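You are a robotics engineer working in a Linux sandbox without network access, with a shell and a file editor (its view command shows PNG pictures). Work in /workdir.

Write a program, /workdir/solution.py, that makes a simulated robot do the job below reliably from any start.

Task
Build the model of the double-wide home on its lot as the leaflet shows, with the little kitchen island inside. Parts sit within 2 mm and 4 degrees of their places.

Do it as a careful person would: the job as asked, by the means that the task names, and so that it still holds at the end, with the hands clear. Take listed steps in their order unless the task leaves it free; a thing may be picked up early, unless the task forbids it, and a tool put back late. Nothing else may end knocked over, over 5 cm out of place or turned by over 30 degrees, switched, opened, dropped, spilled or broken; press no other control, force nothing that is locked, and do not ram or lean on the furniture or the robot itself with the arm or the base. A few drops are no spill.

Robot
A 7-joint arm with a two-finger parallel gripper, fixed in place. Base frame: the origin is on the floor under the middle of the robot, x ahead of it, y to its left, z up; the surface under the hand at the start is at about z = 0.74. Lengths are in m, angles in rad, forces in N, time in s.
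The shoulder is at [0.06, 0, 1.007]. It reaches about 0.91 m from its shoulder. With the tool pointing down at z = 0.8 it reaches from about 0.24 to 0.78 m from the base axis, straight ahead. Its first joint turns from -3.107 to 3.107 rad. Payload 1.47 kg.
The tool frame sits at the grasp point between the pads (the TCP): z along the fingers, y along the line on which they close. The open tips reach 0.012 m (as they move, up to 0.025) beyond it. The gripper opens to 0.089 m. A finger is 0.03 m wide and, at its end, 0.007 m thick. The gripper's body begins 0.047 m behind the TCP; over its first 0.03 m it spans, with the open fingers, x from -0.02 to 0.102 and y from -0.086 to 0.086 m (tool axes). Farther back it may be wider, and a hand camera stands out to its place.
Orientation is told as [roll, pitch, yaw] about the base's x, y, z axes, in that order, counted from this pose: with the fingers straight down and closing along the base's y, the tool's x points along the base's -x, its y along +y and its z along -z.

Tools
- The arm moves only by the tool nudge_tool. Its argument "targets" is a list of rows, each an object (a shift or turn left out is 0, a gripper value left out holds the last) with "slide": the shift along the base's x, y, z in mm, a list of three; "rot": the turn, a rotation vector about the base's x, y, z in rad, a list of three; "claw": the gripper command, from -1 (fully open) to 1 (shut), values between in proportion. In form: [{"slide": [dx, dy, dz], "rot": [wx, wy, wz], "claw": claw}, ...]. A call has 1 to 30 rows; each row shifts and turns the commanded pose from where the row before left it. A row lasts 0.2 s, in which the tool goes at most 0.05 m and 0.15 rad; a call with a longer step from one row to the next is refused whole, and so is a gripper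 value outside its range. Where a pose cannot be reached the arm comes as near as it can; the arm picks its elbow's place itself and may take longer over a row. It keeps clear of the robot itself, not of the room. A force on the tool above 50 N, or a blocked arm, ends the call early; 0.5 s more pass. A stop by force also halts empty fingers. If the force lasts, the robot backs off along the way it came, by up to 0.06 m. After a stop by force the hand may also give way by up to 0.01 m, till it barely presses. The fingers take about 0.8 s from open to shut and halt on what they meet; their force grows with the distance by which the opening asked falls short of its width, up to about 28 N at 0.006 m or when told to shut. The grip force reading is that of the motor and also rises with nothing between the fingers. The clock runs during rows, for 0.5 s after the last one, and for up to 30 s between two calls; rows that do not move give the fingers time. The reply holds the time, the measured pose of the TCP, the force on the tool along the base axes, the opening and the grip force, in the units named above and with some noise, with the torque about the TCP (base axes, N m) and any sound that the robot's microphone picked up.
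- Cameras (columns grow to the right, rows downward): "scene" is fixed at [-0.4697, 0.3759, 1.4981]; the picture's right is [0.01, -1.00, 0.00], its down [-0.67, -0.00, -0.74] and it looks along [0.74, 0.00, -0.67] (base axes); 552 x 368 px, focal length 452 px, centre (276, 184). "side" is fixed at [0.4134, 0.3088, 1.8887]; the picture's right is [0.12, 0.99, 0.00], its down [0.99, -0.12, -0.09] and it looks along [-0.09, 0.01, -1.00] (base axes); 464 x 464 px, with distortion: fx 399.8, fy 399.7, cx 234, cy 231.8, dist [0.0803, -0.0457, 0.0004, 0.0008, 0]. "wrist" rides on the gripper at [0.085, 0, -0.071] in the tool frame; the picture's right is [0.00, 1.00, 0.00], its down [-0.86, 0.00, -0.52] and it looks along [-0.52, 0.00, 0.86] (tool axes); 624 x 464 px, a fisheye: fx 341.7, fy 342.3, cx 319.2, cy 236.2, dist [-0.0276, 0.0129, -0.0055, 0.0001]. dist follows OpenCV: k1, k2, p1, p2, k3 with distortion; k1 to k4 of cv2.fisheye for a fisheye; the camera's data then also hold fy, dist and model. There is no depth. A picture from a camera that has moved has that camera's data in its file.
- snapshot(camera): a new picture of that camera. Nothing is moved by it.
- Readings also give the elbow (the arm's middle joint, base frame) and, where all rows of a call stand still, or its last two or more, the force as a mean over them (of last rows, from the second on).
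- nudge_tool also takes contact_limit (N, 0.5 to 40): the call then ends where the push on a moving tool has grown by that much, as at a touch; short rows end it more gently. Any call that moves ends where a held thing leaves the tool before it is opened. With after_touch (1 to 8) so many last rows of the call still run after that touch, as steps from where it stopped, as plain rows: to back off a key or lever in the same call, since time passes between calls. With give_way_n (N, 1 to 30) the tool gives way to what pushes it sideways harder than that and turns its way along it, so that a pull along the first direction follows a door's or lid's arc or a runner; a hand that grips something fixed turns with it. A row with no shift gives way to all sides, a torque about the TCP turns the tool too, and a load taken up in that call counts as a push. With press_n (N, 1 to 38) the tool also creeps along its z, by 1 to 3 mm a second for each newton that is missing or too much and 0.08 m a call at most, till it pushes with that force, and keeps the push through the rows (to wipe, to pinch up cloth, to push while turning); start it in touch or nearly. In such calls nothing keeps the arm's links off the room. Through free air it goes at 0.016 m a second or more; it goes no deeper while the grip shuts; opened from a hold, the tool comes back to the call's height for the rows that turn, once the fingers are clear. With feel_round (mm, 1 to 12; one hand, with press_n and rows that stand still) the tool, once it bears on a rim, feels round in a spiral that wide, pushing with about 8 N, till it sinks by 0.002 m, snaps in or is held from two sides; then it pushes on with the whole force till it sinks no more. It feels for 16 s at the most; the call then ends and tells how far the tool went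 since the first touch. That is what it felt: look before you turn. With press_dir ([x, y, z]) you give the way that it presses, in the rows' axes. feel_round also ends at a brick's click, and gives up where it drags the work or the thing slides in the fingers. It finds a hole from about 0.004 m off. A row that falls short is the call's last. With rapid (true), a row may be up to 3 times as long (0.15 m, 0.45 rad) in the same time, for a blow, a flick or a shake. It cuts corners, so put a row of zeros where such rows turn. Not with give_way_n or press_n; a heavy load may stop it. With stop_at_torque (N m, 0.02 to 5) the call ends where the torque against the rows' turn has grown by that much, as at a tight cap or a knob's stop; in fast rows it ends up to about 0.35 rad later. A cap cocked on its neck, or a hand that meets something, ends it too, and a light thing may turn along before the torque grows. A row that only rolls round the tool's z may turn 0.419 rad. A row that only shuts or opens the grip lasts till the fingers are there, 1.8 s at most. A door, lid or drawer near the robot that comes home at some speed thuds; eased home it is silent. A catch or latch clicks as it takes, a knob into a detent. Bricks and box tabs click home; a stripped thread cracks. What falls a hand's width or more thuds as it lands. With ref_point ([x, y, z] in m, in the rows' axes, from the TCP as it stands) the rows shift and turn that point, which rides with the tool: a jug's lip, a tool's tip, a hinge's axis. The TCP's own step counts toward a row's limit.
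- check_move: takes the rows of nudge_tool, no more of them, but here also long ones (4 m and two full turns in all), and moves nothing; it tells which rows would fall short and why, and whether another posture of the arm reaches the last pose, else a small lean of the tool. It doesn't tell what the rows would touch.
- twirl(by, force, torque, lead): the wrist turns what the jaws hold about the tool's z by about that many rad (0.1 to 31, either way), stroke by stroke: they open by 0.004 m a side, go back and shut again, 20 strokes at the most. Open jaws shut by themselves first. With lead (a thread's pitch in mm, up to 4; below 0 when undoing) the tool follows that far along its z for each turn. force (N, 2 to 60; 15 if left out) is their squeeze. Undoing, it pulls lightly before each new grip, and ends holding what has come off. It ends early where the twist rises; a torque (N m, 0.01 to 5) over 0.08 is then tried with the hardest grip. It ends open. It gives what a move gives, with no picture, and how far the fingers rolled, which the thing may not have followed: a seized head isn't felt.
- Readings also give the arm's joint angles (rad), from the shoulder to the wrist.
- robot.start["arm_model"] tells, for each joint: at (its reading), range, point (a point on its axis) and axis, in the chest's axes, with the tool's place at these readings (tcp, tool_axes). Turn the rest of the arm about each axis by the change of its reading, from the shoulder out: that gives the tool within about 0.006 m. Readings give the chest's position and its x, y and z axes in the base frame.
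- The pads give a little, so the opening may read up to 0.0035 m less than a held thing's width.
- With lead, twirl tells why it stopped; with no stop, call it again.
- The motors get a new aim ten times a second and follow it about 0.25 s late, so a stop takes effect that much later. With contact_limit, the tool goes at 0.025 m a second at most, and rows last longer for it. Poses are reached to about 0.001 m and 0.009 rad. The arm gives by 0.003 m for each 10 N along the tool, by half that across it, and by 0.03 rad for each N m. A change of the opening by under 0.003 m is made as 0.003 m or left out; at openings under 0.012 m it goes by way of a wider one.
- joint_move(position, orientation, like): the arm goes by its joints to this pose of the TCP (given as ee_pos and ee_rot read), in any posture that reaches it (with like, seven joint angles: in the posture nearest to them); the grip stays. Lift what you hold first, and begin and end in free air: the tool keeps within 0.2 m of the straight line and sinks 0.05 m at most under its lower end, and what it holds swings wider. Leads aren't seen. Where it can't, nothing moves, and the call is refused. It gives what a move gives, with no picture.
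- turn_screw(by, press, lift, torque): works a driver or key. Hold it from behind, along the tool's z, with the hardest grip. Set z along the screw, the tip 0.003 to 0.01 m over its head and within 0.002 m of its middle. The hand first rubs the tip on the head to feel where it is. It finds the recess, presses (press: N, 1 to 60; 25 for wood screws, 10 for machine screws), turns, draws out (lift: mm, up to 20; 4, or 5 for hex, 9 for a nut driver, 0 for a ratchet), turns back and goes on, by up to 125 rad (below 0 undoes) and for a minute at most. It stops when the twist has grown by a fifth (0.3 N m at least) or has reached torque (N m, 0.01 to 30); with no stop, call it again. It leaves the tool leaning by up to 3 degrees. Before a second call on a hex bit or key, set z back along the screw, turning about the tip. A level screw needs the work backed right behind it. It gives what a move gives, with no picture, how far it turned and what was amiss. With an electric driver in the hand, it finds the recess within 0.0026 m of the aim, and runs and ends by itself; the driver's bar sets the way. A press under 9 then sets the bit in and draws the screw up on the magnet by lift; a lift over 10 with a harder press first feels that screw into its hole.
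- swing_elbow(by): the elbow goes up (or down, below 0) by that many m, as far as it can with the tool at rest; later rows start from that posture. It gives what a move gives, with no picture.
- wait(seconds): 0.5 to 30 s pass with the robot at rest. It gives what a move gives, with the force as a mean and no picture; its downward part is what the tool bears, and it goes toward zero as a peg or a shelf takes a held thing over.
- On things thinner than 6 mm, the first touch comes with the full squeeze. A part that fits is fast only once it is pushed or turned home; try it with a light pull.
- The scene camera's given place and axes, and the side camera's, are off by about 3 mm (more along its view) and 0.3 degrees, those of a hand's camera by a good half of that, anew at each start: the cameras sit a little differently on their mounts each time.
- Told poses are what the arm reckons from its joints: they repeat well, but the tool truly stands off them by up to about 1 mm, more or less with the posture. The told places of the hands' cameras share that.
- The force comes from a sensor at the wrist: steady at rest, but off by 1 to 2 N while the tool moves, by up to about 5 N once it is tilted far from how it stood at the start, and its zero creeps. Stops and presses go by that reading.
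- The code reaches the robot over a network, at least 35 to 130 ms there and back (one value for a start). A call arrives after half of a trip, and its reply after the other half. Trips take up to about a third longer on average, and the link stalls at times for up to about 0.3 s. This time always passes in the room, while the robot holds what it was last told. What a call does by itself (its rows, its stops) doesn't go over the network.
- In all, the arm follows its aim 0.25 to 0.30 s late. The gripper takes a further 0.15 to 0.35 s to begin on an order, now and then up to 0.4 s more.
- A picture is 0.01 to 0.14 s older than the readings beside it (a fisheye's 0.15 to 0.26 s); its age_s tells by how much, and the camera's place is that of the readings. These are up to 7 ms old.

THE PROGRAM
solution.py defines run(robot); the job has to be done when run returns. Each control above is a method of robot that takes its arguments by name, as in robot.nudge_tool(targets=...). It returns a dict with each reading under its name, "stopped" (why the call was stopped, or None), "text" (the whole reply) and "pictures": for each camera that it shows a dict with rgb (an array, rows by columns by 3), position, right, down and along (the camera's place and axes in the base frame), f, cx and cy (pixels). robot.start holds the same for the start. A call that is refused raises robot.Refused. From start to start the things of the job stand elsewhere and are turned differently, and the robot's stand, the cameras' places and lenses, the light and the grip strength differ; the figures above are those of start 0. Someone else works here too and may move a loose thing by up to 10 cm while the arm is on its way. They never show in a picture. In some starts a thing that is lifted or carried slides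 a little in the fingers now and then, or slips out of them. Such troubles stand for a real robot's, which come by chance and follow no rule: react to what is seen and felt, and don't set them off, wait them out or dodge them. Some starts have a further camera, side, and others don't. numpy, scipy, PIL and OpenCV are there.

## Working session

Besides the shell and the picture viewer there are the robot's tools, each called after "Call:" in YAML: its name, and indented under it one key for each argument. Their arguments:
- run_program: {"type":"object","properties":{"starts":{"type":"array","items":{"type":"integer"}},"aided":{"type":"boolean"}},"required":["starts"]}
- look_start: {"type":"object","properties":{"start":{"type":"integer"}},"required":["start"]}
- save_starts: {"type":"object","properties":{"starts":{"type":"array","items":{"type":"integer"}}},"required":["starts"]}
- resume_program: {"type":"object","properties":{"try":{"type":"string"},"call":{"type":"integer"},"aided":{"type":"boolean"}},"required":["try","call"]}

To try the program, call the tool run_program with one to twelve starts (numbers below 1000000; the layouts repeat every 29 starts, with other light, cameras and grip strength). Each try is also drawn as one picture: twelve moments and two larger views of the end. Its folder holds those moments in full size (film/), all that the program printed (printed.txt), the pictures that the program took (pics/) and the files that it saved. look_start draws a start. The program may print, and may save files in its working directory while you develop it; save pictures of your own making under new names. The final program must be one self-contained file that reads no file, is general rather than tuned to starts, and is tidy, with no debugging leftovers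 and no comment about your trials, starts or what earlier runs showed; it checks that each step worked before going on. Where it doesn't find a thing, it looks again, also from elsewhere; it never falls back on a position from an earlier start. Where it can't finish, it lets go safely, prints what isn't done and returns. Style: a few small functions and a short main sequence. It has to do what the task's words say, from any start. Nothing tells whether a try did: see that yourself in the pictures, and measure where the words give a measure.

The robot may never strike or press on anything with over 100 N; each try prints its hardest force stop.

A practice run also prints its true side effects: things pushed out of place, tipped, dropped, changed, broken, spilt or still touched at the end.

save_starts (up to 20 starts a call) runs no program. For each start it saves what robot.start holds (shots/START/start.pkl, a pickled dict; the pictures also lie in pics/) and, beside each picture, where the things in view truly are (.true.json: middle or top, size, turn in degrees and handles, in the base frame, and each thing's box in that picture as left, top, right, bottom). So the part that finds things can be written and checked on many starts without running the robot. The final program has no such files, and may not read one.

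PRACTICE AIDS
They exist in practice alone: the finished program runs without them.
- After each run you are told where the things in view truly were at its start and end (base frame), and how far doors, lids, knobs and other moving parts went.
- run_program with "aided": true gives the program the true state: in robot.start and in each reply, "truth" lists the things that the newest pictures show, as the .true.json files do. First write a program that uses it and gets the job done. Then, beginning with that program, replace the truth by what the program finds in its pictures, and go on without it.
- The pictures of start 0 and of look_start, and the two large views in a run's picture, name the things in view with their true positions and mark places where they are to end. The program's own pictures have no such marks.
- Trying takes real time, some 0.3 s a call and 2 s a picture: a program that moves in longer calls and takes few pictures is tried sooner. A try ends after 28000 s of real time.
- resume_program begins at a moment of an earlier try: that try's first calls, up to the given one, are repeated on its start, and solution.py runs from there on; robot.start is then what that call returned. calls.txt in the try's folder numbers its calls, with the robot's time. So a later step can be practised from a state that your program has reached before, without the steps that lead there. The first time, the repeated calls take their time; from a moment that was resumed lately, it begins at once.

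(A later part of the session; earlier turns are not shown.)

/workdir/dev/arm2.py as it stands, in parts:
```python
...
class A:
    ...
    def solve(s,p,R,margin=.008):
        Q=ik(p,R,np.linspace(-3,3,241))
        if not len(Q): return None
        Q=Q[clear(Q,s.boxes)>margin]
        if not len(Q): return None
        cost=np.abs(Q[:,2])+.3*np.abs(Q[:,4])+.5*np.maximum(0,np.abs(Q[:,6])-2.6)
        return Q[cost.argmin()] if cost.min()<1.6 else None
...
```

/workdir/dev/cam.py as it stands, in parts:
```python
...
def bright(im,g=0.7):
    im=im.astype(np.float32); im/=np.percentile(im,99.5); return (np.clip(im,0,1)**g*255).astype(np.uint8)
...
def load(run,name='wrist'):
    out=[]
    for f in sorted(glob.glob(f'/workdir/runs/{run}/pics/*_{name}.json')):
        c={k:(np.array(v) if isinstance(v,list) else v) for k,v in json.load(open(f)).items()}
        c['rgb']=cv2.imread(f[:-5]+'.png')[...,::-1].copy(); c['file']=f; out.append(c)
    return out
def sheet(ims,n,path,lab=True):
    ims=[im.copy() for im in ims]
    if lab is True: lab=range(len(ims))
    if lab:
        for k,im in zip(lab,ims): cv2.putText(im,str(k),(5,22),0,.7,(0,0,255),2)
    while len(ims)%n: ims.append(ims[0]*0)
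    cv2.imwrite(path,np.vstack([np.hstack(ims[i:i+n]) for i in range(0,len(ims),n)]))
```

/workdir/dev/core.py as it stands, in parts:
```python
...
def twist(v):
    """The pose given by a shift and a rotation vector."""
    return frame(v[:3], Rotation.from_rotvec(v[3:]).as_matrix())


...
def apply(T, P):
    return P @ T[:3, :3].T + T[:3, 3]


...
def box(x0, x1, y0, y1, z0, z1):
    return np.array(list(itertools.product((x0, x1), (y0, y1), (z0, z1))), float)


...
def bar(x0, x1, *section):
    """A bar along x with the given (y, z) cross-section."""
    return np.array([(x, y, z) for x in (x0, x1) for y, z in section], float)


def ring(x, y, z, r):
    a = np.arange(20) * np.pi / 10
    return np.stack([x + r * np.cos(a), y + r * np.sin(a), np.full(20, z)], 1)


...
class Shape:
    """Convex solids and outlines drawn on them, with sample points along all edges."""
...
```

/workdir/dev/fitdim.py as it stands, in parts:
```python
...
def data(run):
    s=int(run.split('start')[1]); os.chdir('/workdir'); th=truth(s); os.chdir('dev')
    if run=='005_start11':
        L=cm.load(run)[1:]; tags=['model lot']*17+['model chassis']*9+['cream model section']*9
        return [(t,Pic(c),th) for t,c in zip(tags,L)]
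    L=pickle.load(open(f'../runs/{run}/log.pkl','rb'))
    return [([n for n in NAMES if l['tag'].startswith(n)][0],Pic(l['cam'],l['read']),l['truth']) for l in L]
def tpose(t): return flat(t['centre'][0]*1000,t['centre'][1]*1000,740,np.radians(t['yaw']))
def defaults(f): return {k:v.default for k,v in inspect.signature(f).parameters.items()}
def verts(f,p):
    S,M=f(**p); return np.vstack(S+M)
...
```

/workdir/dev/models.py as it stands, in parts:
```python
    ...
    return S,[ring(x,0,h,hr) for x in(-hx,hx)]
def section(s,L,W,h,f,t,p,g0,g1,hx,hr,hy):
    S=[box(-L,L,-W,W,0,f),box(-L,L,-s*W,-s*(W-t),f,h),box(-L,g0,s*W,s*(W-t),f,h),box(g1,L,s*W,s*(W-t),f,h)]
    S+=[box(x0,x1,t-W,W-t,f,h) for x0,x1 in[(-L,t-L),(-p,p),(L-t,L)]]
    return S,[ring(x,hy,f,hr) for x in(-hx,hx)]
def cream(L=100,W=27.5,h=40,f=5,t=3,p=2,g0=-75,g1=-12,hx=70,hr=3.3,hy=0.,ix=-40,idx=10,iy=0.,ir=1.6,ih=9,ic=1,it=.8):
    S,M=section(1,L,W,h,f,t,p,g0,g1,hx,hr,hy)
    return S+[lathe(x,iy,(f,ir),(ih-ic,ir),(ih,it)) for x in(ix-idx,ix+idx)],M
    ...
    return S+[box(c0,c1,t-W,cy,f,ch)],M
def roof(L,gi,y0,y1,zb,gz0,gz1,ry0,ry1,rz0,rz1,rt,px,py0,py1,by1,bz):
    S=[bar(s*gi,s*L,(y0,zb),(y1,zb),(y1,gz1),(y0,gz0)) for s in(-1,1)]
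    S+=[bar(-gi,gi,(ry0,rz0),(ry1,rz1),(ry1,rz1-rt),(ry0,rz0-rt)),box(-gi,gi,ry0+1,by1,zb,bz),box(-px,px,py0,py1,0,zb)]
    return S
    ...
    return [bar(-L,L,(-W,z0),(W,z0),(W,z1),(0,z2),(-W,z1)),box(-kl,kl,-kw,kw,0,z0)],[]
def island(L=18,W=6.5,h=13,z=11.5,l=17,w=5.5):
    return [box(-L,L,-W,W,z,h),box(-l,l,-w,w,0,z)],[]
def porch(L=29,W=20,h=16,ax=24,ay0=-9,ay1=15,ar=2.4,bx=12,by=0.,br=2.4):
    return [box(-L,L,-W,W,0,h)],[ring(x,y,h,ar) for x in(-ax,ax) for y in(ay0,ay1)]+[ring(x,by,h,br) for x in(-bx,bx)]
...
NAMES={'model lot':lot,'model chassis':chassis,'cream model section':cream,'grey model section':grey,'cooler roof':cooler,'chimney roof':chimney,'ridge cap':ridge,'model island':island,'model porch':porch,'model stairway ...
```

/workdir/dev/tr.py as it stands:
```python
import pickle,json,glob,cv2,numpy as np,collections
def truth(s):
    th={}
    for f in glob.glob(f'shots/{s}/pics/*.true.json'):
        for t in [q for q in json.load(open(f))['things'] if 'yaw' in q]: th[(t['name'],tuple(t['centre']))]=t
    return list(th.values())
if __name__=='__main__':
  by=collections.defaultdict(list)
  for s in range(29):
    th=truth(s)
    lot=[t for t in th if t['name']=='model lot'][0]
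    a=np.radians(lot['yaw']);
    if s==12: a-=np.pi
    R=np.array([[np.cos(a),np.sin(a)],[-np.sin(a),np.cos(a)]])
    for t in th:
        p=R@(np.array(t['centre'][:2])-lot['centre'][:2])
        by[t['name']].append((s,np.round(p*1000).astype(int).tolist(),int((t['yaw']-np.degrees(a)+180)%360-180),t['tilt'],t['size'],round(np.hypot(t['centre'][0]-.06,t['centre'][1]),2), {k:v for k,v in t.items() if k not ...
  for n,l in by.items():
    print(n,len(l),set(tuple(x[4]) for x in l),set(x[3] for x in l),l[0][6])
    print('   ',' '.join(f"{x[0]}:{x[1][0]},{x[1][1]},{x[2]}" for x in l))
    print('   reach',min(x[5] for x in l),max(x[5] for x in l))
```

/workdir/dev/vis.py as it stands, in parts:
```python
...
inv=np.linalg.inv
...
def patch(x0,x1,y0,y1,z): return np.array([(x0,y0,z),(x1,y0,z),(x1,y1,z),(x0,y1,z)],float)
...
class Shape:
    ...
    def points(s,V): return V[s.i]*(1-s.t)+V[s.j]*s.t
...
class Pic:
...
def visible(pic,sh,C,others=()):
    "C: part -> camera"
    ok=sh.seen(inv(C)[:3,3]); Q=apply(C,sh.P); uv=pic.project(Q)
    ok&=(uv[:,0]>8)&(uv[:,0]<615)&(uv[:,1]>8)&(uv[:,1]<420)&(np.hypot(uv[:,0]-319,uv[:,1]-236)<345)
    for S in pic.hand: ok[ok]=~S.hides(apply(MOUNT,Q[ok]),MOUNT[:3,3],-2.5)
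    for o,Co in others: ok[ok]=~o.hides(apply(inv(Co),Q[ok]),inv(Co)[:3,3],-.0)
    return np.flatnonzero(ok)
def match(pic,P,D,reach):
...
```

View /workdir/view/a.png

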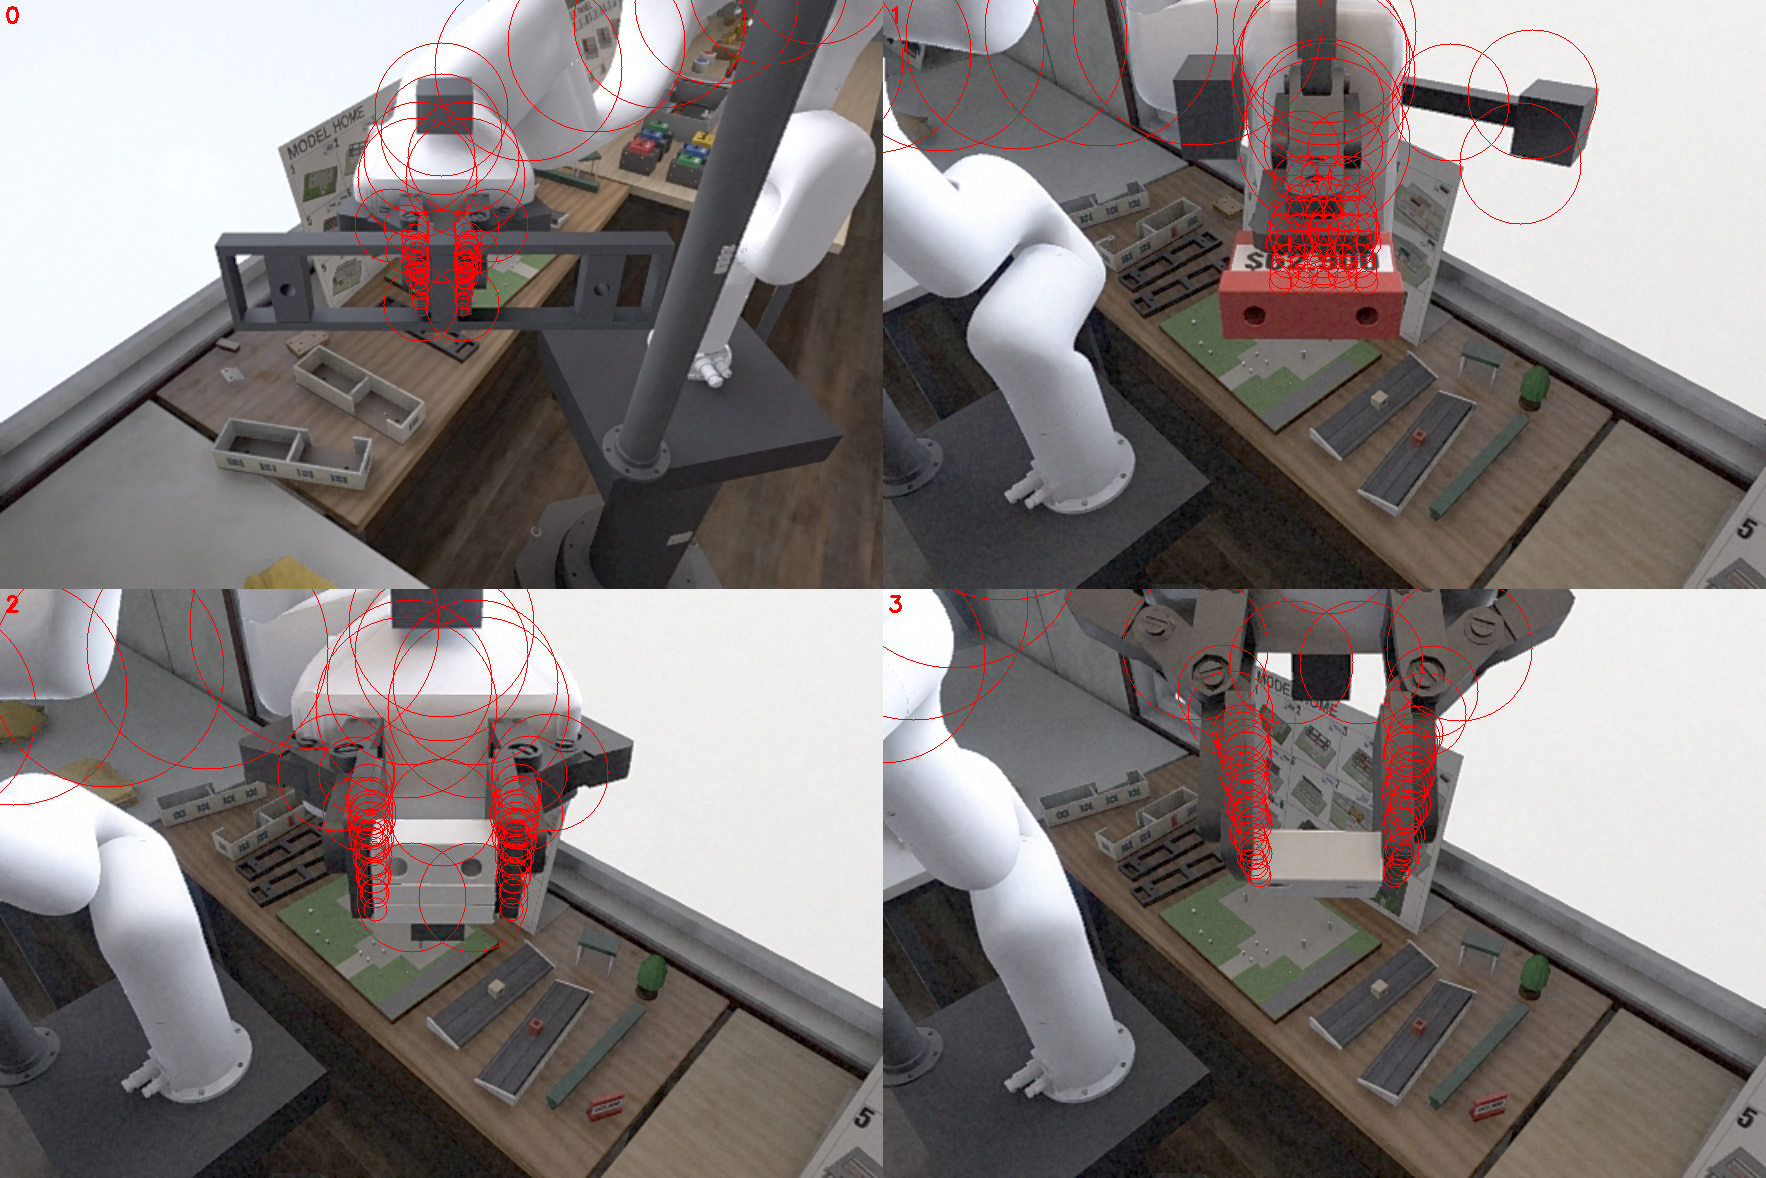

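Call:
run_program:
  starts: [14]
  aided: true

```text
start 14: the program ran to its end; ended at 340 s after 270 calls; force stops 3, the hardest at 50 N; side effects: breaker range was pushed out of place; picture: runs/009_start14/film.png
truly, at the start (base frame, m): model lot middle [0.384, 0.005, 0.755], turned -92.0 degrees; model chassis middle [0.378, 0.204, 0.746], turned -5.0 degrees; model chassis middle [0.4, 0.28, 0.746], turned 0.0 degrees; cream model section middle [0.411, 0.355, 0.76], turned 3.0 degrees; grey model section middle [0.382, 0.504, 0.76], turned -14.0 degrees; model island middle [0.52, 0.423, 0.746], turned -178.0 degrees; cooler roof middle [0.405, -0.203, 0.755], turned -1.0 degrees; chimney roof middle [0.39, -0.293, 0.758], turned -173.0 degrees; ridge cap middle [0.422, -0.367, 0.752], turned 0.0 degrees; model porch middle [0.577, 0.335, 0.748], turned -94.0 degrees; model stairway middle [0.348, 0.417, 0.746], turned 174.0 degrees; porch canopy middle [0.556, -0.271, 0.768], turned -72.0 degrees; model tree middle [0.567, -0.353, 0.778], turned -29.0 degrees; yard sign middle [0.365, -0.417, 0.758], turned 152.0 degrees; red double breaker middle [0.265, -0.535, 0.777], turned -90.0 degrees; model leaflet middle [0.589, 0.042, 0.89], turned -90.0 degrees
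truly, at the end (base frame, m): model lot middle [0.384, 0.005, 0.755], turned -92.0 degrees; model chassis middle [0.378, 0.204, 0.746], turned -5.0 degrees; model chassis middle [0.4, 0.28, 0.746], turned 0.0 degrees; cream model section middle [0.411, 0.361, 0.76], turned 3.0 degrees; grey model section middle [0.382, 0.504, 0.76], turned -14.0 degrees; model island middle [0.52, 0.422, 0.746], turned -178.0 degrees; cooler roof middle [0.405, -0.203, 0.755], turned -1.0 degrees; chimney roof middle [0.347, -0.308, 0.758], turned -173.0 degrees; ridge cap middle [0.42, -0.368, 0.752], turned 0.0 degrees; model porch middle [0.577, 0.335, 0.748], turned -94.0 degrees; model stairway middle [0.348, 0.417, 0.746], turned 174.0 degrees; porch canopy middle [0.556, -0.271, 0.768], turned -72.0 degrees; model tree middle [0.537, -0.416, 0.757], turned -20.0 degrees; yard sign middle [0.365, -0.417, 0.758], turned 152.0 degrees; model leaflet middle [0.589, 0.042, 0.89], turned -90.0 degrees; wide window middle [0.706, 0.05, 1.085], slid to -0.0 (shut 0.0, open 0.3)
truly, parts that move: wide window slides from 0 (shut) to 300 (open) mm: -0 at the start, -0 to -0 on the way, -0 at the end
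cooler roof None [-0.4  0.3 -0. ]
 opening 18.0
  refused 2 it found no way there; nothing moved
  refused 3 it found no way there; nothing moved
chimney roof None [ 0.1   0.3  -0.02]
 opening 0.0
  refused 2 it found no way there; nothing moved
  refused 3 it found no way there; nothing moved
ridge cap None [ 0.  -0.1  0.3]
 opening 18.0
  refused 1 it found no way there; nothing moved
  refused 4 it found no way there; nothing moved
  refused 5 it found no way there; nothing moved
model island None [ 0.   -0.2  -0.34]
 opening 12.4
  refused 1 it found no way there; nothing moved
  refused 4 it found no way there; nothing moved
  refused 5 it found no way there; nothing moved
cream model section None [-0.6  -0.2  -0.45]
 opening 4.0
  refused 2 it found no way there; nothing moved
model tree None [-0.3  -0.3  -0.06]
 opening 36.0
  refused 4 it found no way there; nothing moved
```

```bash
cd /workdir; python3 - <<'E'
import sys; sys.path.insert(0,'dev')
import pickle,cam as cm,cv2,numpy as np
ims=[];lab=[]
for i,l in enumerate(pickle.load(open(f'runs/009_start14/log.pkl','rb'))):
    if 'under' in l['tag'] and 'chimney' not in l['tag']:
        print(i,l['tag'],end='; ')
        if len(ims)<12 and (l['tag'][-1] in '015' or 'cooler' in l['tag'] or 'island' in l['tag']): ims.append(cm.bright(l['cam']['rgb'][...,::-1],.6)); lab.append(f"{i} {l['tag']}")
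cm.sheet(ims,3,'view/a.png',lab)
E
```

```text
3 cooler roof under 0; 4 cooler roof under 1; 5 cooler roof under 4; 6 cooler roof under 5; 19 ridge cap under 0; 20 ridge cap under 2; 21 ridge cap under 3; 26 model island under 0; 27 model island under 2; 28 model island under 3; 33 cream model section under 0; 34 cream model section under 1; 35 cream model section under 3; 36 cream model section under 4; 37 cream model section under 5; 42 model tree under 0; 43 model tree under 1; 44 model tree under 2; 45 model tree under 3; 46 model tree under 5; 
```

View /workdir/view/a.png

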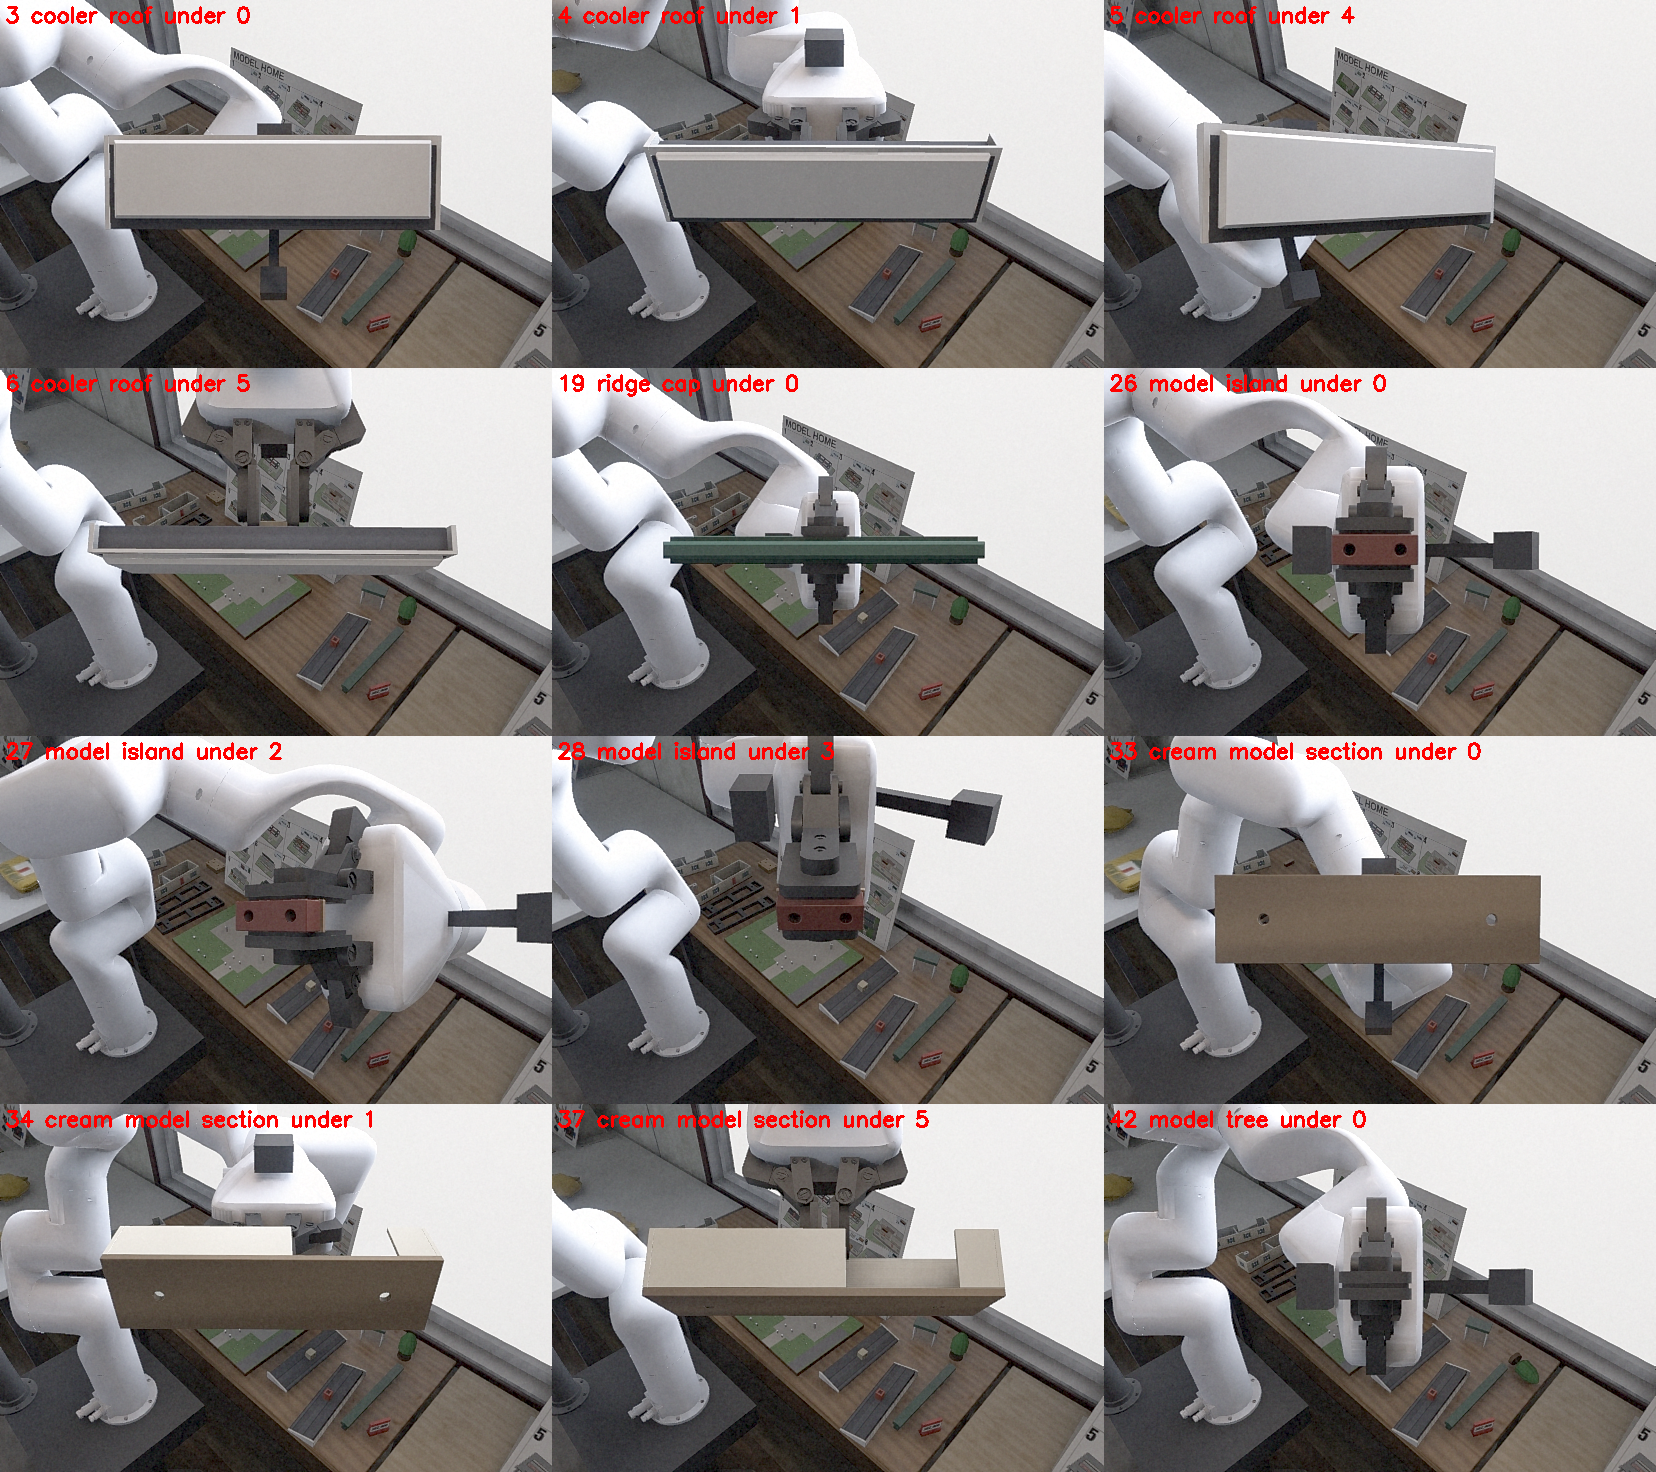

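```bash
cd /workdir; sed -n '222,250p' runs/009_start14/calls.txt | cut -c1-200 | tr '\n' ';'; python3 - <<'E'
import sys; sys.path.insert(0,'dev')
import pickle,cam as cm,cv2,numpy as np
L=pickle.load(open(f'runs/009_start14/log.pkl','rb'))
print(L[3]['cam'].keys(),L[3]['cam'].get('model'),L[3]['cam'].get('dist'))
ims=[]
for i,c in((3,(105,182)),(3,(440,182)),(4,(110,182)),(5,(110,182)),(6,(110,182)),(19,(120,182)),(21,(120,182)),(28,(270,182))):
    im=cm.bright(L[i]['cam']['rgb'][...,::-1],.8); ims.append(cv2.resize(im[c[1]-64:c[1]+64,c[0]-50:c[0]+50],None,fx=4.5,fy=4.5,interpolation=cv2.INTER_CUBIC))
cm.sheet(ims,4,'view/a.png')
E
```

```text
222 287.3 s joint_move;223 290.4 s joint_move;224 290.4 s snapshot;225 292.0 s joint_move;226 293.6 s joint_move;227 295.1 s joint_move;228 296.6 s joint_move;229 298.1 s joint_move;230 299.8 s joint_move;231 301.3 s joint_move;232 302.9 s joint_move;233 303.0 s snapshot;234 304.5 s joint_move;235 306.2 s joint_move;236 311.9 s joint_move;237 311.9 s snapshot;238 313.6 s joint_move;239 315.0 s joint_move;240 315.0 s snapshot;241 316.6 s joint_move;242 318.1 s joint_move;243 319.6 s joint_move;244 321.1 s joint_move;245 322.5 s joint_move;246 322.6 s snapshot;247 324.1 s joint_move;248 325.7 s joint_move;249 327.1 s joint_move;250 328.6 s joint_move;dict_keys(['position', 'right', 'down', 'along', 'f', 'cx', 'cy', 'age_s', 'rgb']) None None
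```

View /workdir/view/a.png

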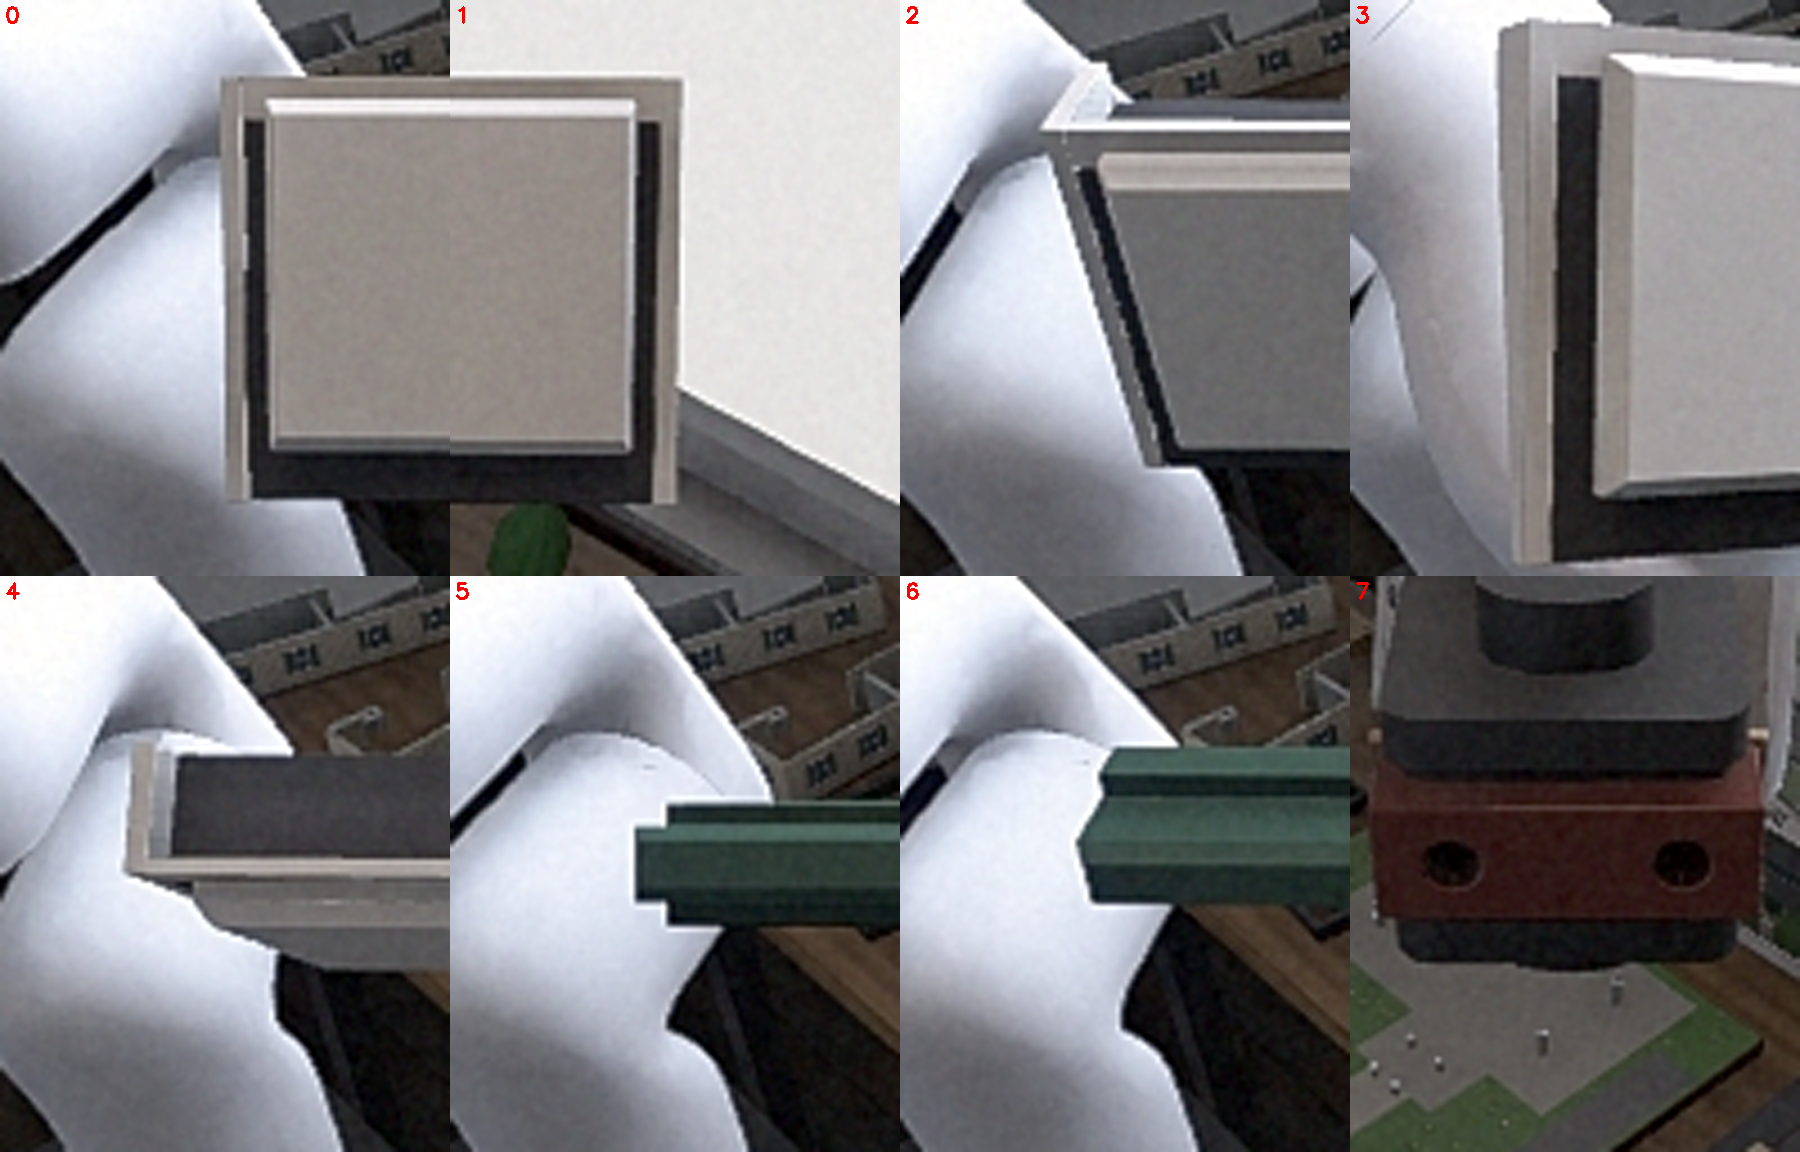

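```bash
cd /workdir/dev; python3 - <<'E'
s=open('models.py').read()
a=s.index('def roof('); b=s.index('def island')
s=s[:a]+'''def roof(L,gi,y0,y1,zb,gz0,gz1,ry0,ry1,rz0,rz1,px,py0,py1,bz,pc,pz):
    S=[bar(s*gi,s*L,(y0,zb),(y1,zb),(y1,gz1),(y0,gz0)) for s in(-1,1)]
    S+=[bar(-gi,gi,(ry0,rz0),(ry1,rz1),(ry1,zb),(ry0,zb)),box(-gi,gi,ry1,y1,zb,bz),np.vstack([box(-px,px,py0,py1,pz,zb),patch(pc-px,px-pc,py0+pc,py1-pc,0)])]
    return S
def cooler(L=104,gi=101,y0=-29.5,y1=29.5,zb=6,gz0=9.5,gz1=24,ry0=-29.3,ry1=23.5,rz0=9,rz1=22,px=96.5,py0=-22,py1=26,bz=8,pc=2,pz=3,cx=9,cy0=-11,cy1=5,cz=31):
    return roof(L,gi,y0,y1,zb,gz0,gz1,ry0,ry1,rz0,rz1,px,py0,py1,bz,pc,pz)+[box(-cx,cx,cy0,cy1,12,cz)],[]
def chimney(L=104,gi=101,y0=-29.5,y1=29.5,zb=6,gz0=9.5,gz1=24,ry0=-29.3,ry1=23.5,rz0=9,rz1=22,px=96.5,py0=-22,py1=26,bz=8,pc=2,pz=3,cx=6,cy0=-9,cy1=3,cz=36,m=3.5):
    c=(cy0+cy1)/2
    return roof(L,gi,y0,y1,zb,gz0,gz1,ry0,ry1,rz0,rz1,px,py0,py1,bz,pc,pz)+[box(-cx,cx,cy0,cy1,12,cz)],[patch(-m,m,c-m,c+m,cz)]
def ridge(L=100.5,W=9,z0=14.3,z1=22,z2=25,kl=100.4,kw=5.5,kb=3.5,kz=3):
    return [bar(-L,L,(-W,z0),(W,z0),(W,z1),(0,z2),(-W,z1)),bar(-kl,kl,(-kw,z0),(kw,z0),(kw,kz),(-kw,kz),(kb,0),(-kb,0))],[]
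'''+s[b:]
s=s.replace("def section(s,L,W,h,f,t,p,g0,g1,hx,hr,hy):","def section(s,L,W,h,f,t,p,g0,g1,hx,hr,hy,ph):").replace("S+=[box(x0,x1,t-W,W-t,f,h) for x0,x1 in[(-L,t-L),(-p,p),(L-t,L)]]","S+=[box(x0,x1,t-W,W-t,f,z) for x0,x1,z in[(-L,t-L,h),(-p,p,ph),(L-t,L,h)]]")
s=s.replace("hr=3.3,hy=0.,","hr=3.3,hy=0.,ph=33,").replace("g0,g1,hx,hr,hy)","g0,g1,hx,hr,hy,ph)")
s=s.replace("ax=24,ay0=-9,ay1=15,ar=2.4","ax=24,ay0=-12,ay1=12,ar=2.4")
s=s.replace("""def island(L=18,W=6.5,h=13,z=11.5,l=17,w=5.5):
    return [box(-L,L,-W,W,z,h),box(-l,l,-w,w,0,z)],[]""","""def island(L=18,W=6.5,h=13,z=12,l=17,w=6,hx=10,hr=2.3):
    return [box(-L,L,-W,W,z,h),box(-l,l,-w,w,0,z)],[ring(x,0,0,hr)[::-1] for x in(-hx,hx)]""")
open('models.py','w').write(s)
E
cat > fit2.py <<'E'
from fitdim import *
class Pin(Pic):
    def project(s,P): return np.stack([s.c['cx']+s.c['f']*P[...,0]/P[...,2],s.c['cy']+s.c['f']*P[...,1]/P[...,2]],-1)
def old(run,name,idx=None,he=np.zeros(6)):
    out=[]
    for i,(t,p,th) in enumerate(data(run)):
        if (t==name if idx is None else i in idx):
            out.append((p,inv(p.T@twist(he))@tpose([t for t in th if t['name']==name][0])))
    return out
def new(run,name,tags=('before','open','shut','under')):
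    out=[]
    for l in pickle.load(open(f'../runs/{run}/log.pkl','rb')):
        if not l['tag'].startswith(name): continue
        k=l['tag'][len(name):].split()[0]
        if k!='under':
            T=tpose(min([t for t in l['truth'] if t['name']==name],key=lambda t:np.linalg.norm(np.array(t['centre'][:2])*1000-l['tool'][:2,3]))); H=inv(l['tool'])@T; p=Pic(l['cam'],dict(opening=l['opening']/1000))
        else: p=Pin(l['cam']); p.hand=[]; T=l['tool']@H
        if k in tags: out.append((p,inv(p.T)@T))
    return out
def fit2(name,V,fixed=(),over={},show=None,crop=(300,200),zoom=2,its=(7,6,5,4,3,2.5,2,1.5,1.5,1.2,1.2),free=3):
    f=NAMES[name]; p0={**defaults(f),**over}; keys=[k for k in p0 if k not in fixed]; nk=len(keys)
    x=np.zeros(nk+6*len(V)); sig=np.r_[[1.]*nk,np.concatenate([[4]*3+[.01]*3 if isinstance(p,Pin) else [1.2]*3+[.004,.004,.01] for p,C in V])]
    par=lambda x:{**p0,**{k:p0[k]+x[i] for i,k in enumerate(keys)}}
    Cs=lambda x:[C@twist(x[nk+6*k:nk+6+6*k]) for k,(p,C) in enumerate(V)]
    sh=Shape(*f(**p0),step=1.5)
    for it,reach in enumerate(its):
        P=sh.points(verts(f,par(x))); ms=[]
        for (p,_),C in zip(V,Cs(x)):
            v=visible(p,sh,C); ms.append((v,*match(p,apply(C,P[v]),sh.D[v]@C[:3,:3].T,reach)))
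        def res(x):
            P=sh.points(verts(f,par(x)))
            return np.concatenate([((p.project(apply(C,P[v]))-q)*nn).sum(1) for (p,_),C,(v,q,nn,w) in zip(V,Cs(x),ms)])
        w=np.concatenate([m[3] for m in ms]); r=res(x); J=np.stack([(res(x+np.eye(len(x))[k]*sig[k]*.01)-r)/.01 for k in range(len(x))],1)
        pr=np.ones(len(x)); pr[:nk]=1e5 if it<free else 1; d=np.zeros(len(x))
        for _ in range(6):
            W=w/(1+((r+J@d)/(reach*.25))**2); H=J.T@(J*W[:,None])+np.diag(pr); d=-np.linalg.solve(H,J.T@(W*r)+pr*x/sig)
        x=x+d*sig
    sd=np.sqrt(np.diag(inv(H)))*sig; pp=par(x)
    print(name,len(V),'median res %.2f'%np.median(np.abs(r[w>.5])),'mean pose',x[nk:].reshape(-1,6)[:,:3].mean(0))
    print('  ',', '.join(f'{k}={pp[k]:.2f}'+('' if sd[i]<.15 else f'(±{sd[i]:.1f})') for i,k in enumerate(keys)))
    ims=[];P=sh.points(verts(f,pp))
    for i,((p,_),C,m) in enumerate(zip(V,Cs(x),ms)):
        if show is not None and i not in show and i-len(V) not in show: continue
        uv=p.project(apply(C,P[m[0]])); c=(uv.min(0)+uv.max(0))/2; cw,ch=crop
        im=cv2.resize(cv2.getRectSubPix(cm.bright(p.c['rgb'][...,::-1],.6),(cw,ch),tuple(map(float,c))),None,fx=zoom,fy=zoom,interpolation=cv2.INTER_CUBIC)
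        for u in uv: cv2.circle(im,tuple(np.round((((u-c)+[cw/2,ch/2])*zoom-.5)*4).astype(int)),3,(0,0,255),-1,cv2.LINE_AA,2)
        ims.append(cv2.rotate(im,cv2.ROTATE_180))
    return ims
he11=np.r_[1.3,-.3,1.5,.001,.0018,-.003]; he14=np.r_[-1.2,-.4,1.1,-.005,.0025,.0018]; he24=np.r_[.3,-1,-.15,-.0005,.001,0]
E
cat > f3.py <<'E'
from fit2 import *
n='cooler roof'
i=fit2(n,old('006_start11',n,he=he11)+new('008_start24',n)+new('009_start14',n),fixed=['L','y1','cz'],show=[1,2,7,-4,-3,-2],crop=(450,225))
n='chimney roof'
i+=fit2(n,old('006_start11',n,he=he11)+new('008_start24',n,['before']),fixed=['L','y1','cz'],show=[1,3],crop=(450,225))
cm.sheet(i,2,'../view/a.png')
E
python3 f3.py
```

```text
cooler roof 16 median res 0.19 mean pose [ 0.84  0.74 -1.01]
   gi=100.92, y0=-29.03, zb=6.23, gz0=10.00, gz1=24.35, ry0=-29.04, ry1=23.52, rz0=9.99, rz1=22.88, px=96.87, py0=-22.10, py1=26.02, bz=8.20, pc=2.22, pz=3.50, cx=8.94, cy0=-11.87, cy1=3.89
chimney roof 7 median res 0.19 mean pose [ 0.44 -0.29  0.38]
   gi=100.96, y0=-29.00(±0.2), zb=5.86, gz0=9.71, gz1=24.02(±0.2), ry0=-28.97, ry1=23.59, rz0=9.65, rz1=22.70, px=96.50(±1.0), py0=-22.00(±1.0), py1=26.00(±1.0), bz=7.89, pc=2.00(±1.0), pz=3.00(±1.0), cx=6.79, cy0=-10.57, cy1=2.99, m=4.05
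```

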